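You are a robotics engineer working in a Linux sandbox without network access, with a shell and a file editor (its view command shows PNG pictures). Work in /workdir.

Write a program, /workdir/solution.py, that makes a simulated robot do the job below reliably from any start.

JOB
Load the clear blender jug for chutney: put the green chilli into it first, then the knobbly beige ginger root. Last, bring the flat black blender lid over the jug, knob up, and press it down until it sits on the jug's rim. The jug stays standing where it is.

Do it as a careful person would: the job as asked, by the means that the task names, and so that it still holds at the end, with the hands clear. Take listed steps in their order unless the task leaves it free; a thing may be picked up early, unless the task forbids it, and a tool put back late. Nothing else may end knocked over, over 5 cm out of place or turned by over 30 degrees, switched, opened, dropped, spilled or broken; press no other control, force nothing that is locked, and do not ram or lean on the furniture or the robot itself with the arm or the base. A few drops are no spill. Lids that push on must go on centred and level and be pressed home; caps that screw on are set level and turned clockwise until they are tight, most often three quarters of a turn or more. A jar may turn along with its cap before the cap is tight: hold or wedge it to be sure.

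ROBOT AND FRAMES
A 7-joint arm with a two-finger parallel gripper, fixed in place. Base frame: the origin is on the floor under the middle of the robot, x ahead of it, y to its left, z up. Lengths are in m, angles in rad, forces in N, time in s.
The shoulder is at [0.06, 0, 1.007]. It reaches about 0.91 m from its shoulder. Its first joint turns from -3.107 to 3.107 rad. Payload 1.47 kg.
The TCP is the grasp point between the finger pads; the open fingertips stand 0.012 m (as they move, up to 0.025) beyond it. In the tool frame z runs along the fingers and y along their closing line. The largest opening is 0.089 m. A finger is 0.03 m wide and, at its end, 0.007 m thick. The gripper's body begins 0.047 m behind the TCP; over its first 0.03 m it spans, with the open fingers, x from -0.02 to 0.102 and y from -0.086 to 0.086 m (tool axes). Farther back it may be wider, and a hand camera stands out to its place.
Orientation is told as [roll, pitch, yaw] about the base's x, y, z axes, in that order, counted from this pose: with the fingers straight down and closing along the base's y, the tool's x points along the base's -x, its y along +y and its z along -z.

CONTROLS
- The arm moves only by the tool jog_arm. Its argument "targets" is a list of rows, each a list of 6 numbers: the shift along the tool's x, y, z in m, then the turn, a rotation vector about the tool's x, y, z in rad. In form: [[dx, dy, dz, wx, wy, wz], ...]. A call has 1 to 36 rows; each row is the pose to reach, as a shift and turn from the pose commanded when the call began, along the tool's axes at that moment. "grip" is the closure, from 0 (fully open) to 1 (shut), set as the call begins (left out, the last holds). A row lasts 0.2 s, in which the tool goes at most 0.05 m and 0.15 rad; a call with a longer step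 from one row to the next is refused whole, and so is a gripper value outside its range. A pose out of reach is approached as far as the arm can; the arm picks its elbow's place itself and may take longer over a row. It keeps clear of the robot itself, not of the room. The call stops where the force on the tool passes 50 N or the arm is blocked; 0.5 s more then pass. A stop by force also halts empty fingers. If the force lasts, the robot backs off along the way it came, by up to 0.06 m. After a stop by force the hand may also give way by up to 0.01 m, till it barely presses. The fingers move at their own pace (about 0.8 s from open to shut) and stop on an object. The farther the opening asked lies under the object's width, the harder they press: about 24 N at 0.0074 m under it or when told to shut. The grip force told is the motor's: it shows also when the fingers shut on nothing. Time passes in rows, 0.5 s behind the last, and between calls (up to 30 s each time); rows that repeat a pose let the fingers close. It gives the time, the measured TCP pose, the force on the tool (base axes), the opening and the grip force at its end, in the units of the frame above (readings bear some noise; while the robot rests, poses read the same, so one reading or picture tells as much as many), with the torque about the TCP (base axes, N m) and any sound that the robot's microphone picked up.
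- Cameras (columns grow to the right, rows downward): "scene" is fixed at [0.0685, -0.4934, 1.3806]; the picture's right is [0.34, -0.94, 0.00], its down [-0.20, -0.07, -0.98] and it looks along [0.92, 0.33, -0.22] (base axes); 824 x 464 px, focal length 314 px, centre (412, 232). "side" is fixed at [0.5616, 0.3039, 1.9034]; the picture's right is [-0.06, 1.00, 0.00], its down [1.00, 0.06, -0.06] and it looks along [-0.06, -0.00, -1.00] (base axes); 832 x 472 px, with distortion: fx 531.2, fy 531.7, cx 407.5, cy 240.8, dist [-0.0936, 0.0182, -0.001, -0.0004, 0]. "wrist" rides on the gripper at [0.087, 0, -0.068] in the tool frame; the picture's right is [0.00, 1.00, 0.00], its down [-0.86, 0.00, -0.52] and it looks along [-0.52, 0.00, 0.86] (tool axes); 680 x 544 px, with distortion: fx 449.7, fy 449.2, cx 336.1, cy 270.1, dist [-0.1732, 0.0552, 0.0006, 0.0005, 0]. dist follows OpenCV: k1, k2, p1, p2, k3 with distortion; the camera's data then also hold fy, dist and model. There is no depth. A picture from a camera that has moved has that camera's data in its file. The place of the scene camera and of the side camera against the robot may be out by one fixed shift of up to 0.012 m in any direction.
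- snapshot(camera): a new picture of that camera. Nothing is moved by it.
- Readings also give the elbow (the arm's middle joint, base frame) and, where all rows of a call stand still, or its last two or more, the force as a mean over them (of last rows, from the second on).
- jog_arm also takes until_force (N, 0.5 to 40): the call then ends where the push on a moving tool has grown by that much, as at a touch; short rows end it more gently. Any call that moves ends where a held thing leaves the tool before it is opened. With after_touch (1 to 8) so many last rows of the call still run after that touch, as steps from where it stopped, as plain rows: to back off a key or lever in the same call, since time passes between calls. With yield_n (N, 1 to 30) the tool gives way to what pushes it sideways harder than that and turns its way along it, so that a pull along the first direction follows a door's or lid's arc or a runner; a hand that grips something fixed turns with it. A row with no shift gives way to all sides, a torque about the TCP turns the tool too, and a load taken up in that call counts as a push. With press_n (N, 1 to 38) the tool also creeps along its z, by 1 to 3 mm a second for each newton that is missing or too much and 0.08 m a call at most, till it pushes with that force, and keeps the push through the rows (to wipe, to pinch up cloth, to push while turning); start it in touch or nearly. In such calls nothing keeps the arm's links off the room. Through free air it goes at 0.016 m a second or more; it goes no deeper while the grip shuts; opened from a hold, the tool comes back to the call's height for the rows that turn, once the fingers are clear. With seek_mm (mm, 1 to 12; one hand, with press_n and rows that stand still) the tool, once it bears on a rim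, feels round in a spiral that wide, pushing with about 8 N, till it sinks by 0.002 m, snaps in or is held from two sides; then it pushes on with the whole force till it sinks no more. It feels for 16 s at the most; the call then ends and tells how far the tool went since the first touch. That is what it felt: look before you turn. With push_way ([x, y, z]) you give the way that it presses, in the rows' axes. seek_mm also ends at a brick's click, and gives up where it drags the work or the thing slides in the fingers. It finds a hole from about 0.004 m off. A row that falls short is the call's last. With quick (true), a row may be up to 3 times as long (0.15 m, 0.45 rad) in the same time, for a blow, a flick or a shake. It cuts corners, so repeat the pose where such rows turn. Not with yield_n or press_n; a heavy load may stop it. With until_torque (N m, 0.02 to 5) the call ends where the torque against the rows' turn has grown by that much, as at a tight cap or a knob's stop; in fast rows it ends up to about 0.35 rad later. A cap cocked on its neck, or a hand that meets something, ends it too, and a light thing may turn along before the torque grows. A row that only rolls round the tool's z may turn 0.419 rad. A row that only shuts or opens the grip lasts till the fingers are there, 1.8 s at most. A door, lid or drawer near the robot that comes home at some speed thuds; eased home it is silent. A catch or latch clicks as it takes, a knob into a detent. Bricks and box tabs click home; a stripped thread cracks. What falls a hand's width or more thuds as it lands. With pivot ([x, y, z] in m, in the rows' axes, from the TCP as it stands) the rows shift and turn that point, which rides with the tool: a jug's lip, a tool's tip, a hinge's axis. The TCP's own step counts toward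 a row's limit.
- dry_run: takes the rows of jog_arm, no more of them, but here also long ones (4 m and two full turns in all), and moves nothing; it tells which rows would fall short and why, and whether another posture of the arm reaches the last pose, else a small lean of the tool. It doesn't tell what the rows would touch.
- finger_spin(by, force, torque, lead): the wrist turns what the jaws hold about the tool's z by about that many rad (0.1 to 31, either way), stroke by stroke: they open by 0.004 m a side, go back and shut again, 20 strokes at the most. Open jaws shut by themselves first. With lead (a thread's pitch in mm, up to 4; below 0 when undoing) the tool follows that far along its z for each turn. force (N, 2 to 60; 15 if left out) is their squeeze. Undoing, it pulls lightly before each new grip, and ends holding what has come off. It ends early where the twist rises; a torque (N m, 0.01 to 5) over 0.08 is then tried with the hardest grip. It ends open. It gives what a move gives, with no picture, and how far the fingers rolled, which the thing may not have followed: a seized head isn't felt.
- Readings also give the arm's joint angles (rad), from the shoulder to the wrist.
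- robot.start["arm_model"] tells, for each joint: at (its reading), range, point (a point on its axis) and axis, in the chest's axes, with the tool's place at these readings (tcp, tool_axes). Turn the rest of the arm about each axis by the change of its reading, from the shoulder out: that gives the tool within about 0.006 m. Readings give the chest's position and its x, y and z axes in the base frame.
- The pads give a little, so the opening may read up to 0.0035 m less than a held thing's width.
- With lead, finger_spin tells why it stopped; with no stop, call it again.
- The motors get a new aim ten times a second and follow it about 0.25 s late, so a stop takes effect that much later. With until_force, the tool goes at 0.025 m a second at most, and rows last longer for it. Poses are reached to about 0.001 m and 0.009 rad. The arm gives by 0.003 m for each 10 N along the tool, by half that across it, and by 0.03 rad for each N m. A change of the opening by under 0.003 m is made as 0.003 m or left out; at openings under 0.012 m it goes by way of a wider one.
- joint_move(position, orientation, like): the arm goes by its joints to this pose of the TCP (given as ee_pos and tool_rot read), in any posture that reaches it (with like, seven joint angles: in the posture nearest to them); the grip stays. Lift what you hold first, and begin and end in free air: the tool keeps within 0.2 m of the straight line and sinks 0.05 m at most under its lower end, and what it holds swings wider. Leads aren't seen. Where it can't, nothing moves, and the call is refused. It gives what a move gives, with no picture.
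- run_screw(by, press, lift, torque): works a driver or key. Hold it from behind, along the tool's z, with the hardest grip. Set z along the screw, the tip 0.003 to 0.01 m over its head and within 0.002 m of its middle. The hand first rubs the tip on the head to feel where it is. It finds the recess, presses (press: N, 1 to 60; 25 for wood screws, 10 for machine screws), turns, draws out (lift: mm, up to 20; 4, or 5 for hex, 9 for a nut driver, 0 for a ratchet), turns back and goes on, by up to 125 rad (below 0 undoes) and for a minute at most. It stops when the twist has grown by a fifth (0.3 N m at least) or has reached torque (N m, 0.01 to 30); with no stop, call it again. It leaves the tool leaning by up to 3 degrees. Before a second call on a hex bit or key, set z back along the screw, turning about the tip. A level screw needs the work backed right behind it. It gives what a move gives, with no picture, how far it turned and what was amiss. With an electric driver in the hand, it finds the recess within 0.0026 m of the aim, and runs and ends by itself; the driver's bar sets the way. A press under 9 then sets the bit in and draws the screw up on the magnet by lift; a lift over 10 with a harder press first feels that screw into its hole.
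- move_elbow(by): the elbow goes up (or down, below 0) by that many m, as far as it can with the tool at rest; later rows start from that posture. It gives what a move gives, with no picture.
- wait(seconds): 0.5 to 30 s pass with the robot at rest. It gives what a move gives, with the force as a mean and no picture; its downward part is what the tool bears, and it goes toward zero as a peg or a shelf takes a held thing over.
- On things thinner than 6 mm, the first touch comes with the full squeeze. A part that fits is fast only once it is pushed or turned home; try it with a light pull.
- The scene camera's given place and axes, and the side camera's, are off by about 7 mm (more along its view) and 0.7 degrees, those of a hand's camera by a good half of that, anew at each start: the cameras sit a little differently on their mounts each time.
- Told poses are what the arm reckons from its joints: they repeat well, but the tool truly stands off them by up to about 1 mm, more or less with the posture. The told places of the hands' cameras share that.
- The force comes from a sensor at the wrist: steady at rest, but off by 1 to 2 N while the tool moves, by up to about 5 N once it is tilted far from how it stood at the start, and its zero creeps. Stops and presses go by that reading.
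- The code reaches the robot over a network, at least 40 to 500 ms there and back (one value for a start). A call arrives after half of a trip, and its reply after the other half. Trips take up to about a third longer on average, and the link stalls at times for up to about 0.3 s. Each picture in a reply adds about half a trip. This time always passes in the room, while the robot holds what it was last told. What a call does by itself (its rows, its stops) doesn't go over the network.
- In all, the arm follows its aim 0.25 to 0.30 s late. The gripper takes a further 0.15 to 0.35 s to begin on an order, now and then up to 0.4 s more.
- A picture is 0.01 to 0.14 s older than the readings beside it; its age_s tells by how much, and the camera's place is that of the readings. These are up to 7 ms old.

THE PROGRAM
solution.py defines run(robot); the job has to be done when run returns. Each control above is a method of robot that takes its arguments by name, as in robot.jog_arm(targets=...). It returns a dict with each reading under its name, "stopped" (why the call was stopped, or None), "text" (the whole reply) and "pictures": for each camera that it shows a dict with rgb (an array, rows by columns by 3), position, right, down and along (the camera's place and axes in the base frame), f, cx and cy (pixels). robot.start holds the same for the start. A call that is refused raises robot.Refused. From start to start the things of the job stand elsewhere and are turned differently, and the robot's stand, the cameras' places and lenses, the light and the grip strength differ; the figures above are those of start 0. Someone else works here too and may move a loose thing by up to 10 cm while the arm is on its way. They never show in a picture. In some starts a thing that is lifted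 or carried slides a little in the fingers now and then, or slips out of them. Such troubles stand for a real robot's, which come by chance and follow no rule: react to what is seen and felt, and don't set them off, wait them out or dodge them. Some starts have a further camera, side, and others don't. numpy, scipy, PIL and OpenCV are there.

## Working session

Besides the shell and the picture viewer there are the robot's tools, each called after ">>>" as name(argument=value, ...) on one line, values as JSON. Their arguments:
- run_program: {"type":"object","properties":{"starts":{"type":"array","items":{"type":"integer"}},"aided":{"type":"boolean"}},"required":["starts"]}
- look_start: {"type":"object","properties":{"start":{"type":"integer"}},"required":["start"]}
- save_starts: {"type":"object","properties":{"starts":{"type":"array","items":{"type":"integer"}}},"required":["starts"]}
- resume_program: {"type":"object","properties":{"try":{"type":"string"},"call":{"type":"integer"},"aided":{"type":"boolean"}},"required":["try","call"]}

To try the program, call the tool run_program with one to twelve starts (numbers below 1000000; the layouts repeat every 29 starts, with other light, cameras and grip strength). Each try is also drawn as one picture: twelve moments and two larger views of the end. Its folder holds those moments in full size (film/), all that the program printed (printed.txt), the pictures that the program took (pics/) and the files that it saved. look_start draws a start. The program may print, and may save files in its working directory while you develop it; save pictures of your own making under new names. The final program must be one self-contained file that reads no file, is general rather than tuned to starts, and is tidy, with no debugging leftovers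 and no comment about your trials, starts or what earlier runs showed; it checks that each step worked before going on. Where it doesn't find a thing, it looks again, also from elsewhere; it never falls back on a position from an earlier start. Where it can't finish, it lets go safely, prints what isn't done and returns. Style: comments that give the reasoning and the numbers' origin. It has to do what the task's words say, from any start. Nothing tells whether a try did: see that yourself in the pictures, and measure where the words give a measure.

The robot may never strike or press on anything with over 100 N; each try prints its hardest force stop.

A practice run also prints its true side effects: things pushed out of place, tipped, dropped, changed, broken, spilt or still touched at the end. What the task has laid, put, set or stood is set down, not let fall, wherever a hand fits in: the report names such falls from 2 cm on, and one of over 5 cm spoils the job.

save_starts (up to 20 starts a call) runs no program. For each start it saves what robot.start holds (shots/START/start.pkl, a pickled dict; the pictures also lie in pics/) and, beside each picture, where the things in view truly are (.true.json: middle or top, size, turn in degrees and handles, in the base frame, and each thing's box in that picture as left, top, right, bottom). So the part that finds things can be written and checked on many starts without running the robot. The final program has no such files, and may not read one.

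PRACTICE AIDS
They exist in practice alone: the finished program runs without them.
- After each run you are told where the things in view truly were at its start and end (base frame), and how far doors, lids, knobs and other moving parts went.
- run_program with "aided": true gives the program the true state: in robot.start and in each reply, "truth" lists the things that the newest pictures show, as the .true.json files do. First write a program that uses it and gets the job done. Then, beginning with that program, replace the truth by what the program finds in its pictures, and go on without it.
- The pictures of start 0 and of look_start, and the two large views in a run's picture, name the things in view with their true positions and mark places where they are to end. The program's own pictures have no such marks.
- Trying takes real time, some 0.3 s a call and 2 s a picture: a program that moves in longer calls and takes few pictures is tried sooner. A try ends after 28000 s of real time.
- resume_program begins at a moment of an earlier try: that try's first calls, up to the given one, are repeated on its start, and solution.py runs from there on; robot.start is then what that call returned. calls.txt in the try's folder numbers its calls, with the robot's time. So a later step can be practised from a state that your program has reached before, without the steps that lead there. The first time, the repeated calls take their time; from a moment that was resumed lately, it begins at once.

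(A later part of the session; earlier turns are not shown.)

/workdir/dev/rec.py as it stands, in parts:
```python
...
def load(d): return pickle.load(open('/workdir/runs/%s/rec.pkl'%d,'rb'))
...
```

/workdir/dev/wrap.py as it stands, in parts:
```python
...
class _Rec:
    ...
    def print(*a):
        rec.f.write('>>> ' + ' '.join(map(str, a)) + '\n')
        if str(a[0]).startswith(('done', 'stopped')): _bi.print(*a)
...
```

```bash
cd /workdir && sed -n 1010,1330p solution.py
```

```text
        # The worktop runs along the robot's front and left side.
        views = self.sweep(np.array([1.65, 1.25, 0.8, 0.35, -0.1]) + shift)
        # Views from three other sides tell a turn of the camera's mount from a shift.
        for pose in (arm.around(0.3 + shift, 0.52, low, 0.1, -1.5), arm.around(0.6 + shift, 0.38, low, 0.9),
                     arm.around(0.95 + shift, 0.5, low, 0.1, 1.5)):
            arm.follow([pose])
            views.append(self.snap())
        self.mount, self.top = calibrate(views)
        for view in views:
            view.remount(self.mount)
        self.views, self.grey = views, worktop_colour(views)
        for name in ("jug", "lid", *FOODS):
            place = self.spot(name, views)
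            if place is not None:
                self.places[name] = place
        if "jug" in self.places:
            self.jug = self.places.pop("jug")
            self.handle = handle_direction(views, self.jug)
        else:
            self.find_jug()
        self.low_places = list(self.places.values())

    def get_ready(self):
        """Survey, and do it over if that fails."""
        for shift in (0, 0.2, -0.2):
            try:
                return self.survey(shift)
            except Setback as setback:
                print(setback)
        raise GiveUp("the worktop couldn't be surveyed")

    def spot(self, name, views):
        """Where these views show the thing on the worktop, or None."""
        if name in FOODS:
            food = find_food(views, name, self.grey, self.top)
            return food and food.middle
        eyes = np.array([view.at[:2] for view in views])
        middle, half = np.r_[(eyes.min(0) + eyes.max(0)) / 2, self.top], np.ptp(eyes, axis=0).max() / 2 + 0.3
        return ring_search(views, JUG_RINGS, middle, half) if name == "jug" else find_lid(views, middle, half)

    def search(self, name):
        """Look for a lost thing, first along the worktop, then all round and farther out."""
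        print("looking for the", name)
        self.arm.follow([self.lifted(self.arm.pose)])
        self.clear_sight()
        # The pictures of one sweep overlap by about half.
        for bearings, lean in (((-0.2, 0.2, 0.6, 1.0, 1.4, 1.8), 0.62), (np.linspace(2.0, -1.2, 9), 0.8)):
            place = self.spot(name, self.sweep(bearings, lean))
            if place is not None:
                return place
        raise GiveUp("the %s is nowhere to be seen" % name)

    def find_jug(self):
        """Find the jug and its handle anew, from three sides."""
        near, self.jug = self.jug, None
        for _ in range(2):
            near = self.search("jug") if near is None else near
            views = self.look_round(near)
            near = ring_search(views, JUG_RINGS, near, 0.2)
            if near is not None:
                self.jug, self.handle = near, handle_direction(views, near)
                return
        raise Setback("the jug doesn't show from close by")

    def check_jug(self, view):
        """Whether the view bears out the jug's place.  If not, the hand goes to look at the jug."""
        view = view.without(np.any([food_mask(view, name, self.grey) for name in FOODS], axis=0))
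        foot, match, share = ring_refine([view], JUG_RINGS, self.jug)
        enough, self.jug_match = self.jug_match, JUG_MATCH
        # Under a quarter of the rings says nothing either way; 4 mm is the lid's play.
        if share >= 0.25 and match > enough:
            return True
        foot = ring_search([view], JUG_RINGS, self.jug, 0.15)
        if share < 0.25 if foot is None else np.linalg.norm(foot - self.jug) < 0.004:
            return True
        print("the jug may have been moved")
        before, self.jug = self.jug, self.jug if foot is None else foot
        self.arm.follow([self.lifted(self.arm.pose)])
        self.find_jug()
        if np.linalg.norm(self.jug - before) < 0.003:
            self.jug_match = 0.6 * match    # it hasn't, so that view just shows it poorly
        return False

    # ---- The foods ------------------------------------------------------------------------------

    def vantage(self, place, used):
        """A new place for the camera over a food: right above it, or as far off as it takes to see
        past the jug's wall and handle, which lean over a food at its foot."""
        spots = at_height(plan_grid(place, 0.05, 0.0125), self.top + 0.015).reshape(-1, 3)
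        eyes = at_height(plan_grid(place, 0.2, 0.025), self.top + EYE).reshape(-1, 3)
        sights = np.linspace(spots[:, None], eyes, 40)[:22]             # as high as the jug is
        hidden = (self.from_jug(sights) < 0).any(0).mean(0)
        too_far = np.maximum(self.arm.distance(eyes) - max(self.arm.distance(place), 0.7), 0)
        # A tenth of the place hidden is as bad as a view from 0.14 m aside, or 0.02 m out of reach.
        costs = hidden + 0.7 * np.linalg.norm((eyes - place)[:, :2], axis=1) + 5 * too_far
        for eye in used:
            costs += np.linalg.norm(eyes - eye, axis=1) < 0.06
        return eyes[costs.argmin()]

    def locate_food(self, name):
        """The food as a view from above shows it."""
        place = self.places.pop(name, None)
        for _ in range(3):
            place, used = self.search(name) if place is None else place, []
            for _ in range(4):
                eye, bearing = self.vantage(place, used), self.arm.bearing(place)
                view = self.look_at(place, back=(place - eye) @ compass(bearing),
                                    aside=(eye - place) @ compass(bearing + np.pi / 2))
                if not self.check_jug(view):
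                    continue
                # Here a part of it will do, as a hint where to look next.
                food = find_food([view], name, self.grey, self.top, place, least=0.003)
                if food is None:
                    break
                aimed_at, place = np.linalg.norm((food.middle - place)[:2]) < 0.03, food.middle
                if aimed_at and food.whole and food.likeness() > 0.1:
                    self.places[name] = place
                    self.map_round(place, view)
                    return food
                used += [eye] * int(aimed_at)
            place = None
        raise GiveUp("the %s doesn't show whole from above" % name)

    def plan_grasps(self, food, tried, widely):
        """Grasps, best first.  Upright ones hold best; the hand leans only to reach far out or to
        keep clear of things."""
        arm, thick = self.arm, FOODS[food.name]["thick"]
        ground = food.middle[2] - thick / 2
        low = cKDTree(low_clutter(food, self.grey, ground))
        # Beyond the wider range of leans, the camera or the wrist would meet the worktop.
        leans = np.linspace(-0.6, 1.05, 12) if widely else np.linspace(-0.45, 0.9, 10)
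        rolls, options = np.linspace(-0.2, 0.2, 5), []
        for (cost, middle, angle, width), slack in itertools.product(grips_on(food, widely), (0.02, 0.008)):
            gap = min(width + slack, FULL_GAP)
            headings = [arm.heading_at(middle, angle + flip) for flip in (0, np.pi)]
            poses = np.array([np.r_[middle, angles] for angles in itertools.product(rolls, leans, headings)])
            poses, bite = lowered(poses, gap, width, ground)
            above = np.c_[poses[:, :3] - 0.05 * axes_of(poses)[:, :, 2], poses[:, 3:]]
            reach = np.minimum(arm.spare_reach(poses), arm.spare_reach(above))
            turn = abs(poses[:, 5] - arm.bearing(middle))
            room = np.minimum(self.room(poses, gap), self.room(above, gap))
            # The costs are weighed so that 1 is as bad as a grip 0.02 m off the food's middle.
            costs = (cost + 0.7 * (slack < 0.01) + 4 * poses[:, 4] ** 2 + 10 * abs(poses[:, 3])
                     + 0.2 * turn + 3 * np.maximum(turn - 2.3, 0)
                     + np.maximum(0.02 - reach, 0) / 0.01 + np.maximum(0.02 - room, 0) / 0.005)
            for pose, blame in tried:
                costs += blame * (abs(poses[:, 4:] - pose[4:]) < [0.2, 0.6]).all(1)
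            # The last joint turns by 3.1 rad either way; poses are reached to about 2 mm.
            usable = (bite > 0.002) & (reach > 0.004) & (turn < 2.9) & (room > 0.004)
            if not usable.any():
                continue
            poses, above, costs = poses[usable], above[usable], costs[usable]
            crowded = np.maximum(*(self.intrusion(p, gap, self.tall, 0.01) for p in (poses, above)))
            in_way = self.intrusion(poses, gap, low, 0.001)
            costs += crowded / 0.005 + np.minimum(in_way / 0.001, 3)
            usable = (in_way < 0.001) | (slack < 0.01)
            off_middle = np.linalg.norm(middle - food.middle)
            options += [(costs[k], Grasp(poses[k], gap, width, off_middle, in_way[k]))
                        for k in np.flatnonzero(usable)]
        return [grasp for _, grasp in sorted(options, key=lambda option: option[0])]

    def choose(self, options, above):
        """The first option whose pose, and the pose above it, the arm finds it can follow to."""
        for option in options[:25]:
            way = self.route(self.arm.pose, above(option[0]))
            if way is not None and self.arm.can_follow([*way, option[0]]):
                return option
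        raise Setback("no pose for the hand is both clear and within reach")

    def take_food(self, name, tried):
        """Pick the food up, rather in another way than those tried in vain: (pose, its blame)."""
        arm = self.arm
        food, lid = self.locate_food(name), self.places.get("lid")
        # A finger and its play take up 0.02 m.
        if lid is not None and np.linalg.norm((food.outline - lid)[:, :2], axis=1).min() < LID_RADIUS + 0.02:
            self.shift_lid(food.middle)
            raise Setback("the lid lay too close to the " + name)
        # Within 0.15 m of the jug's axis, an upright hand may not fit beside it.
        cramped = np.linalg.norm((food.middle - self.jug)[:2]) < 0.15
        grasp = self.choose(self.plan_grasps(food, tried, cramped or bool(tried)), backed)
        pose, gap = grasp.pose, grasp.gap
        arm.set_gap(gap)
        self.go(backed(pose))
        arm.settle(backed(pose))
        tried.append((pose, 0.5))               # the food may just show poorly from here
        if coverage(self.snap(), food, self.grey) < 0.75:
            raise Setback("the %s isn't where it was" % name)
        tried[-1] = (pose, 2.0)
        self.straddle(food, grasp)
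        self.close_on(food, grasp, cramped)
        tried[-1] = (pose, 0.5)                 # a slip from here on says little against the pose
        # The load is modelled as spheres 6 mm inside its outline, which reach 3 mm beyond it.
        rim = food.outline[::max(len(food.outline) // 40, 1)]
        rim = rim + (food.middle - rim) * (0.006 / np.linalg.norm(food.middle - rim, axis=1, keepdims=True))
        self.load = np.c_[(rim - arm.pose[:3]) @ axes_of(arm.pose), np.full(len(rim), 0.009)]
        self.load_name, self.taken_at = name, (arm.pose, gap)
        del self.places[name]
        arm.follow([backed(pose)])
        self.check_hold()

    def straddle(self, food, grasp):
        """Bring the open fingers down on both sides of the food."""
        arm = self.arm
        if grasp.in_way > 0.001:
            # Narrow fingers go down to just over the food and spread, which nudges the utensil aside.
            arm.set_gap(grasp.width - 0.006)
            arm.feel(moved(grasp.pose, UP * (FOODS[food.name]["thick"] + 0.003)))
            arm.set_gap(grasp.gap + 2 * (grasp.in_way + 0.012))
            arm.set_gap(grasp.gap)
        arm.feel(grasp.pose)
        if arm.pose[2] > grasp.pose[2] + 0.0025 or coverage(self.snap(), food, self.grey) < 0.6:
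            arm.follow([backed(grasp.pose)])
            raise Setback("the fingers didn't come down on both sides of the " + food.name)

    def close_on(self, food, grasp, cramped):
        """Shut the fingers on the food, and open them again unless the hold is fit to carry it."""
        arm = self.arm
        # A grip near one end, or with one finger raised, only serves to draw the food into the open.
        # It is a light one, as a hard one might shoot the food at the jug.
        makeshift = cramped and (grasp.off_middle > 0.025 or abs(grasp.pose[3]) > 0.05)
        if FOODS[food.name]["tender"] or makeshift:
            arm.pinch(grasp.width - 0.003)
        else:
            arm.set_gap(0)
        # The pads give by up to 3.5 mm; a much narrower gap means that the food has swung round.
        if makeshift or not (arm.holds() and -0.012 < arm.gap - grasp.width < 0.008):
            if cramped:
                self.draw_clear(food.middle, grasp.width)
            arm.set_gap(grasp.gap)
            arm.follow([backed(arm.pose)])
            raise Setback("the %s has to be taken anew, by a better hold" % food.name)

    def draw_clear(self, place, width):
        """Draw what lies between the fingers 0.05 m from the jug, to where it can be taken by its
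        middle.  The way leans toward the closing line, along which even a loose food is pushed."""
        arm = self.arm
        # Fingers that have shut to less than the planned width have come down on the worktop.
        arm.nudge(UP * (0.002 + max(tip_reach(arm.gap) - tip_reach(width), 0)))
        away, across = compass(direction(self.jug, place)), compass(arm.pose[5] + np.pi / 2)
        way = away + across * (across @ away)
        for turn in (0, 0.5, -0.5, 1, -1):
            goal = moved(arm.pose, 0.05 * compass(np.arctan2(way[1], way[0]) + turn))
            if inset(self.edge, goal) > 0.05 and self.clearances([arm.pose, goal, backed(goal)])[0] > 0.004:
                arm.feel(goal, step=0.005)
                return

    def plan_drops(self, name, gap):
        """Poses for letting the food go, lowest first.  The knuckles are wider than the jug, so
        only the fingertips go in: as deep as leaves 7 mm of room when they are open."""
        bearing, options = self.arm.bearing(self.jug), []
        taken_lean, slope = self.taken_at[0][4], FOODS[name]["slope"]
        for turn, more, sign in itertools.product(np.linspace(-2.8, 2.8, 9), (0, 0.15, 0.3, 0.6, 0.9), (1, -1)):
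            # Beyond these leans the camera or the wrist would be lowest.
            lean = np.clip(taken_lean + sign * (slope + more), -0.35, 1.2)
            if abs(lean - taken_lean) < 0.9 * slope:
                continue
            pose = np.r_[0, 0, 0, 0, lean, bearing + turn]
            load = self.load[:, :3] @ axes_of(pose).T
            middle = np.array(cv2.minEnclosingCircle((load[:, :2] * 1000).astype(np.float32))[0]) / 1000
            pose[:3] = self.jug + np.r_[-middle, JUG_HEIGHT + 0.015 - (load[:, 2] - self.load[:, 3]).min()]
            hover = self.lifted(pose)[2] - 0.02
            poses = np.array([moved(pose, UP * (z - pose[2])) for z in np.arange(hover, pose[2] - 0.12, -0.003)])
            fits = (self.room(poses, gap, hollow=True) > 0.007) & (self.arm.spare_reach(poses) > 0.006)
            depth = np.argmin(np.r_[fits, False])
            if depth:
                # The cost is the food's height, plus a few mm for poses that strain the wrist.
                height = poses[depth - 1, 2] + load[:, 2].mean()
                cost = height + 0.008 * abs(turn) + 0.03 * max(lean - 0.9, 0) + 0.03 * max(more - 0.3, 0)
                options.append((cost, poses[depth - 1], hover))
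        return [option[1:] for option in sorted(options, key=lambda option: option[0])]

    def drop_food(self, name):
        """Carry the held food to the jug, lower it in and let it go."""
        arm = self.arm
        for _ in range(3):
            gap = min(arm.gap + 0.016, FULL_GAP)        # 8 mm a side frees a knob or a bend
            options = self.plan_drops(name, gap)
            hovers = {id(pose): hover for pose, hover in options}

            def above(pose):
                return moved(pose, UP * (hovers[id(pose)] - pose[2]))

            pose, _ = self.choose(options, above)
            self.go(above(pose))
            arm.settle(above(pose))
            if self.check_jug(self.snap()):
                break
        else:
            raise Setback("the jug doesn't stay in one place")
        blocked = arm.feel(pose, step=0.004)
        self.check_hold()
        middle = arm.pose[:3] + axes_of(arm.pose) @ self.load[:, :3].mean(0)
        if blocked and middle[2] > self.top + JUG_HEIGHT:
            arm.follow([above(pose)])
            raise Setback("the %s caught on the jug's rim" % name)
        arm.set_gap(gap)
        self.load = None
        arm.follow([above(pose)])
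        arm.set_gap(FULL_GAP)                   # here, a food that hung in the fingers still falls in

    def in_jug(self, name):
        """Whether the food lies in the jug."""
        views = [self.look_at(self.jug, height=0.44)]
        if not self.check_jug(views[0]):
            views = [self.look_at(self.jug, height=0.44)]
        foot, match, _ = ring_refine(views, JUG_RINGS, self.jug)
        self.jug = foot if match > 0.4 else self.jug
        grid = plan_grid(self.jug, 0.15, 0.002)
        out = np.linalg.norm(grid - self.jug[:2], axis=-1)

        def share(height, where):
            """How much of the food's area all views show on this level."""
            points = at_height(grid, self.top + height)
            shown = [view.read(food_mask(view, name, self.grey), view.project(points)) for view in views]
            return (np.all(shown, axis=0) & where).sum() * 0.002 ** 2 / FOODS[name]["area"]

        # Down the axis, on the level of the jug's floor, neither reflections in the wall nor food
        # lying outside against the foot show within 0.04 m of the middle.
        if share(0.055, out < 0.04) > 0.15:
            return True
        # It may stand against the wall: then three views meet on it inside, and not on the worktop.
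```

```bash
cd /workdir && sed -n 1330,1610p solution.py; sed -n 700,738p solution.py
```

```text
        # It may stand against the wall: then three views meet on it inside, and not on the worktop.
        views = self.look_round(self.jug)
        inside = max(share(height, out < np.interp(height, *JUG_WALL)) for height in np.arange(0.04, 0.18, 0.01))
        return inside > max(share(FOODS[name]["thick"] / 2, out > JUG_WALL[1][0]), 0.08)

    def put_in(self, name):
        """Take the food to the jug until a picture shows it inside."""
        tried, carried = [], False
        for _ in range(ATTEMPTS):
            try:
                if carried and self.near_jug(name) and self.in_jug(name):
                    self.places.pop(name, None)
                    print("the %s is in the jug" % name)
                    return
                carried = False
                self.take_food(name, tried)
                carried = True
                self.drop_food(name)
            except Setback as setback:
                print(setback)
                self.let_go()
        raise GiveUp("the %s couldn't be put into the jug" % name)

    # ---- The lid --------------------------------------------------------------------------------

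    def locate_lid(self):
        """The foot and the normal of the lid on the worktop."""
        place = self.places.pop("lid", None)
        for _ in range(5):
            place = self.search("lid") if place is None else place
            view = self.look_at(place)
            if not self.check_jug(view):
                continue
            near, place = place, find_lid([view], np.r_[place[:2], self.top], 0.2)
            if place is None or np.linalg.norm((place - near)[:2]) > 0.05:
                continue
            # The plug's ring matches by about 0.6 where it shows, and by less than 0 where not.
            if ring_match([view], LID_PLUG_RING, place)[0][0] > 0.3:
                raise GiveUp("the lid lies upside down")
            normal = UP
            # A lid that lies high, or matches worse than a level one, may lean on a utensil.
            if place[2] > self.top + 0.001 or ring_refine([view], LID_RINGS, place)[1] < 0.6:
                foot, tilted, _ = fit_lid([view, *self.look_round(place)], place, UP, 0.015, 0.2)
                if foot[2] > self.top + 0.002:
                    place, normal = foot, tilted
            self.places["lid"] = place
            self.map_round(place, view)
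            return place, normal
        raise GiveUp("the lid doesn't show from above")

    def knob_pose(self, foot, normal, lean, heading):
        """The pose whose pads pinch the knob's middle, their lower corners skimming the lid."""
        pose = np.r_[foot, 0, lean, heading]
        pad = np.array([-min(0.025 * lean, 0.007), 0, tip_reach(KNOB)])
        rise = LID_SHOULDER + SKIM + (0.015 + pad[0]) * np.sin(lean)
        return tipped(moved(pose, UP * rise - axes_of(pose) @ pad), foot, normal)

    def take_lid(self, foot, normal):
        """Pick the lid up by its knob."""
        arm, gap, options = self.arm, KNOB + 0.018, []
        over_jug = self.jug + UP * (JUG_HEIGHT + 0.04)

        def above(pose):
            return moved(pose, 0.05 * normal)

        # The lid is carried level, so the lean it is taken with has to reach over the jug as well.
        for lean, turn in itertools.product((0.1, 0.2, 0.3, 0.4, 0.5), np.linspace(-1.2, 1.2, 7)):
            pose = self.knob_pose(foot, normal, lean, arm.bearing(foot) + turn)
            poses = np.array([pose, above(pose), self.knob_pose(over_jug, UP, lean, arm.bearing(self.jug))])
            room, reach = self.room(poses[:2], gap, lid=False).min(), arm.spare_reach(poses).min()
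            if room > 0.004 and reach > 0.006:
                # As with the foods: upright is best, and the last 0.03 m of room or reach cost extra.
                cost = 3 * lean + 0.3 * abs(turn) + max(0.025 - room, 0) / 0.006 + max(0.03 - reach, 0) / 0.02
                options.append((cost + self.intrusion(pose, gap, self.tall, 0.01)[0] / 0.005, pose))
        pose, = self.choose([option[1:] for option in sorted(options, key=lambda option: option[0])], above)
        arm.set_gap(gap)
        self.go(above(pose))
        seen, match, _ = ring_refine([self.snap()], LID_RINGS, foot, normal)
        if match < 0.35:
            raise Setback("the lid isn't where it was")
        pose = moved(pose, seen - foot)
        arm.follow([moved(pose, 0.018 * normal)])
        arm.settle(moved(pose, 0.018 * normal))
        arm.feel(pose, step=0.002)
        if arm.misses(pose, 0.003):
            arm.follow([above(pose)])
            raise Setback("the fingers didn't come down beside the lid's knob")
        arm.set_gap(0)
        self.taken_at = arm.pose, gap
        # The pads give by up to 3.5 mm.
        if abs(arm.gap - KNOB) > 0.007:
            arm.set_gap(gap)
            arm.follow([above(pose)])
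            raise Setback("the fingers didn't close on the lid's knob")
        del self.places["lid"]
        self.hold_lid((seen - arm.pose[:3]) @ axes_of(arm.pose), normal @ axes_of(arm.pose))
        self.see_held_lid()
        arm.follow([moved(arm.pose, 0.05 * UP)])
        self.check_hold()

    def shift_lid(self, point):
        """Set the lid down 0.04 m aside, away from a point but well on the worktop."""
        foot, normal = self.locate_lid()
        for turn in (0, 0.5, -0.5, 1, -1, 1.5, -1.5):
            shift = 0.04 * compass(direction(point, foot) + turn)
            if inset(self.edge, foot + shift) > 0.06 and self.from_jug(foot + shift) > LID_RADIUS + 0.02:
                self.take_lid(foot, normal)
                self.taken_at = moved(self.taken_at[0], shift), self.taken_at[1]
                self.let_go()
                return

    def hold_lid(self, foot, normal):
        """Note how the lid sits in the hand, and fill it with two rings of spheres."""
        self.lid_in_hand, self.load_name = (foot, normal), "lid"
        edge = circles(foot[None], normal[None], LID_RADIUS - 0.011, 0.011, 36)[0]
        self.load = np.c_[np.vstack([edge, (edge + foot + 0.011 * normal) / 2]), np.full(72, 0.012)]

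    def see_held_lid(self):
        """Measure how the lid sits in the fingers now."""
        view, tool, (foot, normal) = self.snap(hide_load=False), axes_of(self.arm.pose), self.lid_in_hand
        foot, normal, match = fit_lid([view], self.arm.pose[:3] + tool @ foot, tool @ normal, 0.008, 0.12)
        if match < 0.35:
            raise Setback("the lid doesn't show in the fingers as it should")
        # The tilt is only seen to 0.03 rad; a smaller change is none.
        tilted = np.linalg.norm(normal @ tool - self.lid_in_hand[1]) > 0.045
        self.hold_lid((foot - self.arm.pose[:3]) @ tool, normal @ tool if tilted else self.lid_in_hand[1])

    def lid_pose(self, foot):
        """The pose that holds the lid level with its foot at this place."""
        held, normal = self.lid_in_hand
        # The worktop's normal in the tool frame is (sin lean, sin roll cos lean, -cos roll cos lean).
        pose = np.r_[foot, np.arctan2(normal[1], -normal[2]), np.arcsin(normal[0]), self.arm.bearing(self.jug)]
        return moved(pose, -axes_of(pose) @ held)

    def seat_lid(self):
        """Lower the held lid onto the jug, press it home and let it go."""
        arm = self.arm
        for _ in range(4):
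            rim = self.jug + UP * JUG_HEIGHT
            # No halt on the way: a lid that falls when it is half over the rim turns over.
            self.go(self.lid_pose(rim + 0.006 * UP))
            self.see_held_lid()
            over, home = self.lid_pose(rim + 0.006 * UP), self.lid_pose(rim - LID_PLUG * UP)
            arm.settle(over)
            touched = arm.feel(moved(home, -0.008 * UP), step=0.002)
            self.check_hold()
            # A plug that lands on the rim stops 12 mm high; half of that tells the two apart.
            if touched and arm.pose[2] < home[2] + LID_PLUG / 2:
                arm.press_down(PRESS)
                arm.set_gap(KNOB + 0.018)
                self.load, self.places["lid"] = None, rim - LID_PLUG * UP
                arm.follow([self.lifted(moved(arm.pose, 0.04 * UP))])
                return
            print("the lid's plug didn't go in")
            arm.follow([self.lid_pose(rim + 0.02 * UP)])
            # The lid hides what is right under it, so the jug is looked at from 0.11 m short of it.
            self.go(self.lid_pose(rim + 0.035 * UP - 0.11 * compass(arm.bearing(rim))))
            self.check_jug(self.snap())
            self.see_held_lid()
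        raise Setback("the lid doesn't go in")

    def lid_on_jug(self):
        """The lid's foot and normal if it lies on top of the jug, else None."""
        home = self.jug + UP * (JUG_HEIGHT - LID_PLUG)
        views = self.look_round(home)
        # It may be seated, lie flat on the rim, or tip toward the jug's middle with its plug half in.
        rises, tilts = np.array([(0, 0), (0.013, 0), (0.008, 0.1), (0.009, 0.2), (0.011, 0.3)]).T[..., None, None]
        shifts = np.mgrid[-16:17, -16:17, 0:1].reshape(3, -1).T * 0.004
        inward = -shifts / (np.linalg.norm(shifts, axis=1, keepdims=True) + 1e-9)
        feet = (home + shifts + rises * UP).reshape(-1, 3)
        normals = (np.cos(tilts) * UP + np.sin(tilts) * inward).reshape(-1, 3)
        total, seen = ring_match(views, LID_RINGS, feet, normals, blur=2)
        best = np.argmax(total / (seen + 0.1))
        foot, normal, match = fit_lid(views, feet[best], normals[best], 0.012, 0.1)
        # The open jug's rim passes for the lid's edge too, but 17 mm too low and without a knob.
        if match < 0.5 or foot[2] < home[2] - 0.006:
            return None
        self.places["lid"] = foot
        return foot, normal

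    def is_seated(self, foot, normal):
        """With one side of its plug on the rim, the lid lies 8 mm high and 0.1 rad askew or more."""
        return foot[2] < self.top + JUG_HEIGHT - LID_PLUG + 0.004 and tilt_of(normal) < 0.065

    def press_knob(self, foot):
        """Press a lid that lies on the jug home, with shut fingertips on the middle of its knob."""
        arm = self.arm
        pose = np.r_[foot + UP * LID_HEIGHT, 0, 0.1, arm.bearing(foot)]
        pose = moved(pose, -axes_of(pose) @ [0, 0, tip_reach(0)])
        arm.set_gap(0)
        self.go(moved(pose, 0.02 * UP))
        touched = arm.feel(moved(pose, -0.012 * UP), step=0.002)
        if touched:
            arm.press_down(PRESS)
        arm.follow([self.lifted(moved(pose, 0.04 * UP))])
        if not touched:
            raise Setback("the fingers didn't meet the lid's knob")

    def close_jug(self):
        """Put the lid on until it has been pressed home and pictures show it seated."""
        carried = pressed = False
        for _ in range(ATTEMPTS):
            try:
                lid = self.lid_on_jug() if carried and self.near_jug("lid") else None
                seated = lid is not None and self.is_seated(*lid)
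                if seated and pressed:
                    print("the lid sits on the jug's rim")
                    return
                carried, pressed = lid is not None, False
                if seated:                      # it slipped out right over the jug
                    self.press_knob(lid[0])
                else:
                    self.take_lid(*(lid or self.locate_lid()))
                    carried = True
                    self.seat_lid()
                pressed = True
            except Setback as setback:
                print(setback)
                self.let_go()
        raise GiveUp("the lid couldn't be seated on the jug")

    # ---- Mending --------------------------------------------------------------------------------

    def let_go(self):
        """Set a load down where it was taken from, or note where it fell."""
        arm = self.arm
        arm.rest()
        if self.load is None:
            return
        pose, gap = self.taken_at
        try:
            if arm.holds():
                self.go(moved(pose, 0.06 * UP))
                arm.feel(moved(pose, -0.004 * UP))
                arm.set_gap(gap)
                arm.follow([backed(pose)])
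        except Setback as setback:
            print(setback)
            arm.rest()
        if not arm.holds():
            self.load, self.places[self.load_name] = None, np.r_[arm.pose[:2], self.top]
            arm.set_gap(gap)                    # or the robot would stop the next move for the loss, too

    def withdraw(self):
        """Leave off: set a load down, open the hand and raise it over everything."""
        arm = self.arm
        try:
            self.let_go()
            if self.load is not None:           # it can't go back, so it goes onto what is under it
                arm.feel(moved(arm.pose, UP * (self.top - arm.pose[2])))
                arm.set_gap(arm.gap + 0.016)
                self.load = None
            if self.top is not None:
                self.go(self.lifted(arm.pose))
                self.clear_sight()
        except (Setback, self.robot.Refused) as trouble:
            print(trouble)

    def near_jug(self, name):
        """Whether the thing left the fingers near enough to the jug to have landed in it or on it."""
        return name not in self.places or np.linalg.norm((self.places[name] - self.jug)[:2]) < 0.15


def run(robot):
    job = Job(robot)
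    todo = ["put the chilli into the jug", "put the ginger into the jug", "press the lid onto the jug"]
    try:
        job.get_ready()
        for name in FOODS:
            job.put_in(name)
            todo.pop(0)
        job.close_jug()
        print("done: the chilli and the ginger are in the jug and its lid is on")
    except Exception as trouble:                # whatever it is, the hand must not stay on a thing
        job.withdraw()
        print("stopped, because %s; not done: %s" % (trouble, ", ".join(todo)))
        return back + self.wrist_aside * inward / np.linalg.norm(inward, axis=-1, keepdims=True)

    def spare_reach(self, poses):
        """How far the arm is from being stretched, or folded to under 0.28 m."""
        length = np.linalg.norm(self.wrists(poses) - self.shoulder, axis=-1)
        return np.minimum(self.span - length, length - 0.28)

    def rows(self, poses):
        tool = axes_of(self.pose)
        turns = Rotation.from_matrix(tool.T @ axes_of(poses)).as_rotvec()
        return np.c_[(poses[:, :3] - self.pose[:3]) @ tool, turns].tolist()

    def can_follow(self, way):
        reply = self.robot.dry_run(targets=self.rows(steps([self.pose, *way], 0.1, 0.3)[:36]))
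        return "row" not in str(reply.get("would fall short", "")).split("(")[0]

    def follow(self, way):
        """Go through these poses in free air."""
        # Rows count from the commanded pose, which a press leaves too deep; a second go mends that.
        for leg in (way, way[-1:]):
            poses = steps([self.pose, *leg], *ROW)
            poses = np.vstack([poses, poses[-1]])   # a row to settle in, so that pictures are sharp
            for start in range(0, len(poses), 36):
                self.note(self.robot.jog_arm(targets=self.rows(poses[start:start + 36])))
                if self.reply["stopped"]:
                    raise Setback("a move was stopped: " + self.reply["stopped"])
            if not self.misses(way[-1], 0.008):
                return
        raise Setback("the arm fell short of a pose")

    def misses(self, pose, limit):
        turn = Rotation.from_matrix(axes_of(self.pose).T @ axes_of(pose)).magnitude()
        return np.linalg.norm(self.pose[:3] - pose[:3]) > limit or turn > 10 * limit

    def settle(self, pose):
        """Take out what a long move leaves over: its rows count from a pose known to 0.009 rad."""
        for _ in range(2):
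            if self.misses(pose, 0.0012):
                self.follow([pose])
```

View /workdir/runs/038_start86/pics/021_wrist.png

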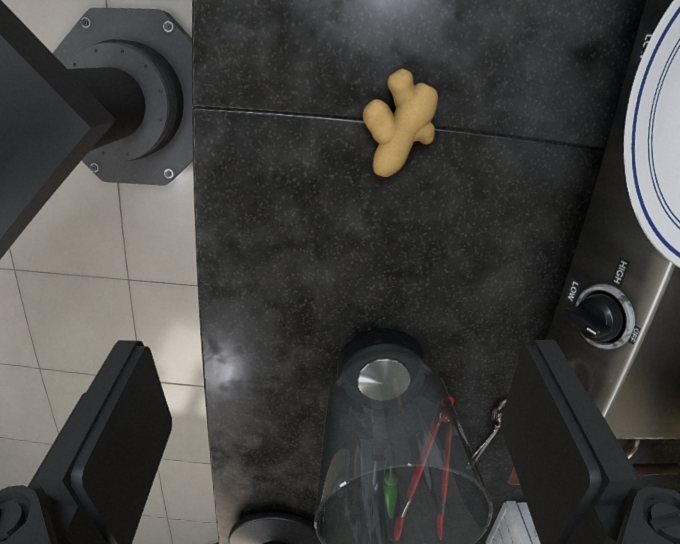

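```bash
cd /workdir && python -c "
from PIL import Image
ims=[Image.open(f'runs/038_start86/pics/{n}_wrist.png') for n in ('025','030','057','075')]
W,H=ims[0].size
o=Image.new('RGB',(2*W,2*H))
for i,m in enumerate(ims): o.paste(m,((i%2)*W,(i//2)*H))
o.save('dev/v/s86.png')
"; sed -n 24,32p runs/038_start86/calls.txt | cut -c1-400; grep -n "TOUCH" runs/038_start86/printed.txt | head; cat dev/wrap.py
```

```text
24 51.9 s snapshot
25 56.1 s jog_arm
26 57.3 s jog_arm
27 58.9 s wait
28 62.5 s jog_arm
29 64.3 s jog_arm
30 64.4 s snapshot
31 67.8 s dry_run
32 69.5 s jog_arm


# ---- development wrapper
import pickle as _pk, traceback as _tb, builtins as _bi
_run = run
class _Rec:
    def __init__(s, r):
        s.r = r; s.start = r.start; s.Refused = r.Refused; s.log = []; s.truth = {}; s.n = 0; s.t = 0
        s.see(r.start)
    def see(s, rep):
        s.t = rep.get('time', s.t)
        for t in rep.get('truth') or []:
            if t['name'] in ('chilli', 'ginger root', 'blender lid', 'blender jug'):
                s.truth[t['name']] = t
    def __getattr__(s, name):
        def call(**kw):
            s.n += 1
            try: rep = getattr(s.r, name)(**kw)
            except s.r.Refused as e:
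                s.log.append((name, kw, str(e))); s.f.write('%d %s REFUSED %s\n' % (s.n, name, e)); raise
            s.log.append((name, kw, rep)); s.see(rep)
            k = {a: (len(b) if a == 'targets' else b) for a, b in kw.items() if a not in ('like', 'push_way', 'camera', 'position', 'orientation')}
            tr = ' '.join('%s%s/%s/%s' % (t['name'].split()[-1][:3] if t['name'] != 'ginger root' else 'gin', t['centre'], t['yaw'], t['tilt']) for t in rep.get('truth') or [] if t['name'] in s.truth) if name == 'snapshot' else ''
            txt = '' if name == 'snapshot' else rep['text'][:200] if name == 'dry_run' else '%s %s %s F%s gap %s q%s %s %s' % (rep['time'], rep['ee_pos'], rep['tool_rot'], rep['force'], rep['finger_gap'], [round(x, 1) for x in rep['joint angles']], (rep['stopped'] or '')[:110], rep.get('heard', ''))
            s.f.write(('%d %s %s %s %s' % (s.n, name[:4], k or '', txt, tr)).replace(', ', ',') + '\n'); s.f.flush()
            return rep
        return call
def run(robot):
    global print
    rec = _Rec(robot); rec.f = open('log.txt', 'w')
    def print(*a):
        rec.f.write('>>> ' + ' '.join(map(str, a)) + '\n')
        if str(a[0]).startswith(('done', 'stopped')): _bi.print(*a)
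    try: _run(rec)
    except Exception:
        rec.f.write(_tb.format_exc()); raise
    finally:
        rec.f.close(); _pk.dump(dict(start=robot.start, log=rec.log), open('rec.pkl', 'wb'))Traceback (most recent call last):
  File "<string>", line 7, in <module>
    o.save('dev/v/s86.png')
    ~~~~~~^^^^^^^^^^^^^^^^^
    fp = builtins.open(filename, "w+b")
FileNotFoundError: [Errno 2] No such file or directory: 'dev/v/s86.png'
```

View /workdir/dev/v/s86.png

```text
The path /workdir/dev/v/s86.png does not exist. Please provide a valid path.
```

```bash
cd /workdir && mkdir -p v && python -c "
from PIL import Image
ims=[Image.open(f'runs/038_start86/pics/{n}_wrist.png') for n in ('025','030','057','075')]
W,H=ims[0].size
o=Image.new('RGB',(2*W,2*H))
for i,m in enumerate(ims): o.paste(m,((i%2)*W,(i//2)*H))
o.save('v/s86.png')
import pickle
r=pickle.load(open('runs/038_start86/rec.pkl','rb'))
for i in (24,34,48): print(r['log'][i][2]['text'][:700]); print()
"
```

```text
time: 56.1
ee_pos: [0.7449, 0.1677, 0.8334]
tool_rot: [-0.201, 0.002, 2.513]
force: [0.2, -0.1, 0.1]
torque: [0.01, 0.03, 0.0]
finger_gap: 0.0279
grip_force: 0.0
joint angles: [0.237, 0.853, -0.052, 1.215, 0.215, 0.934, 0.719]
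elbow: [0.3092, 0.0568, 1.1599]
joints allow a turn about the tool's z of: [2.618, -4.189]
chest position: [0.0001, 0.0001, 1.0071]
chest axes: [[1.0, 0.0, 0.0], [0.0, 1.0, 0.0], [0.0, 0.0, 1.0]]
stopped in row 17: the force on the tool changed by as much as was asked; the commanded pose now lies on the row's line, as far along as the tool got

time: 77.2
ee_pos: [0.746, 0.1678, 0.8336]
tool_rot: [-0.196, 0.002, 2.512]
force: [0.1, -0.1, 0.2]
torque: [0.0, 0.02, 0.0]
finger_gap: 0.0279
grip_force: 0.0
joint angles: [0.234, 0.862, -0.045, 1.197, 0.202, 0.946, 0.728]
elbow: [0.3098, 0.0569, 1.1582]
joints allow a turn about the tool's z of: [2.618, -4.189]
chest position: [0.0001, 0.0001, 1.0071]
chest axes: [[1.0, 0.0, 0.0], [0.0, 1.0, 0.0], [0.0, 0.0, 1.0]]
stopped in row 17: the force on the tool changed by as much as was asked; the commanded pose now lies on the row's line, as far along as the tool got

time: 101.8
ee_pos: [0.7716, 0.1519, 0.8466]
tool_rot: [-0.101, 0.298, 2.508]
force: [0.2, 0.3, 1.1]
torque: [-0.04, -0.01, -0.01]
finger_gap: 0.0251
grip_force: 0.1
joint angles: [0.358, 0.843, -0.166, 1.251, -0.063, 0.787, 0.92]
elbow: [0.3001, 0.0811, 1.1631]
joints allow a turn about the tool's z of: [2.443, -4.363]
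chest position: [0.0001, 0.0001, 1.0071]
chest axes: [[1.0, 0.0, 0.0], [0.0, 1.0, 0.0], [0.0, 0.0, 1.0]]
stopped in row 4: the force on the tool changed by as much as was asked; the commanded pose now lies on the row's line, as far along as the tool got
```

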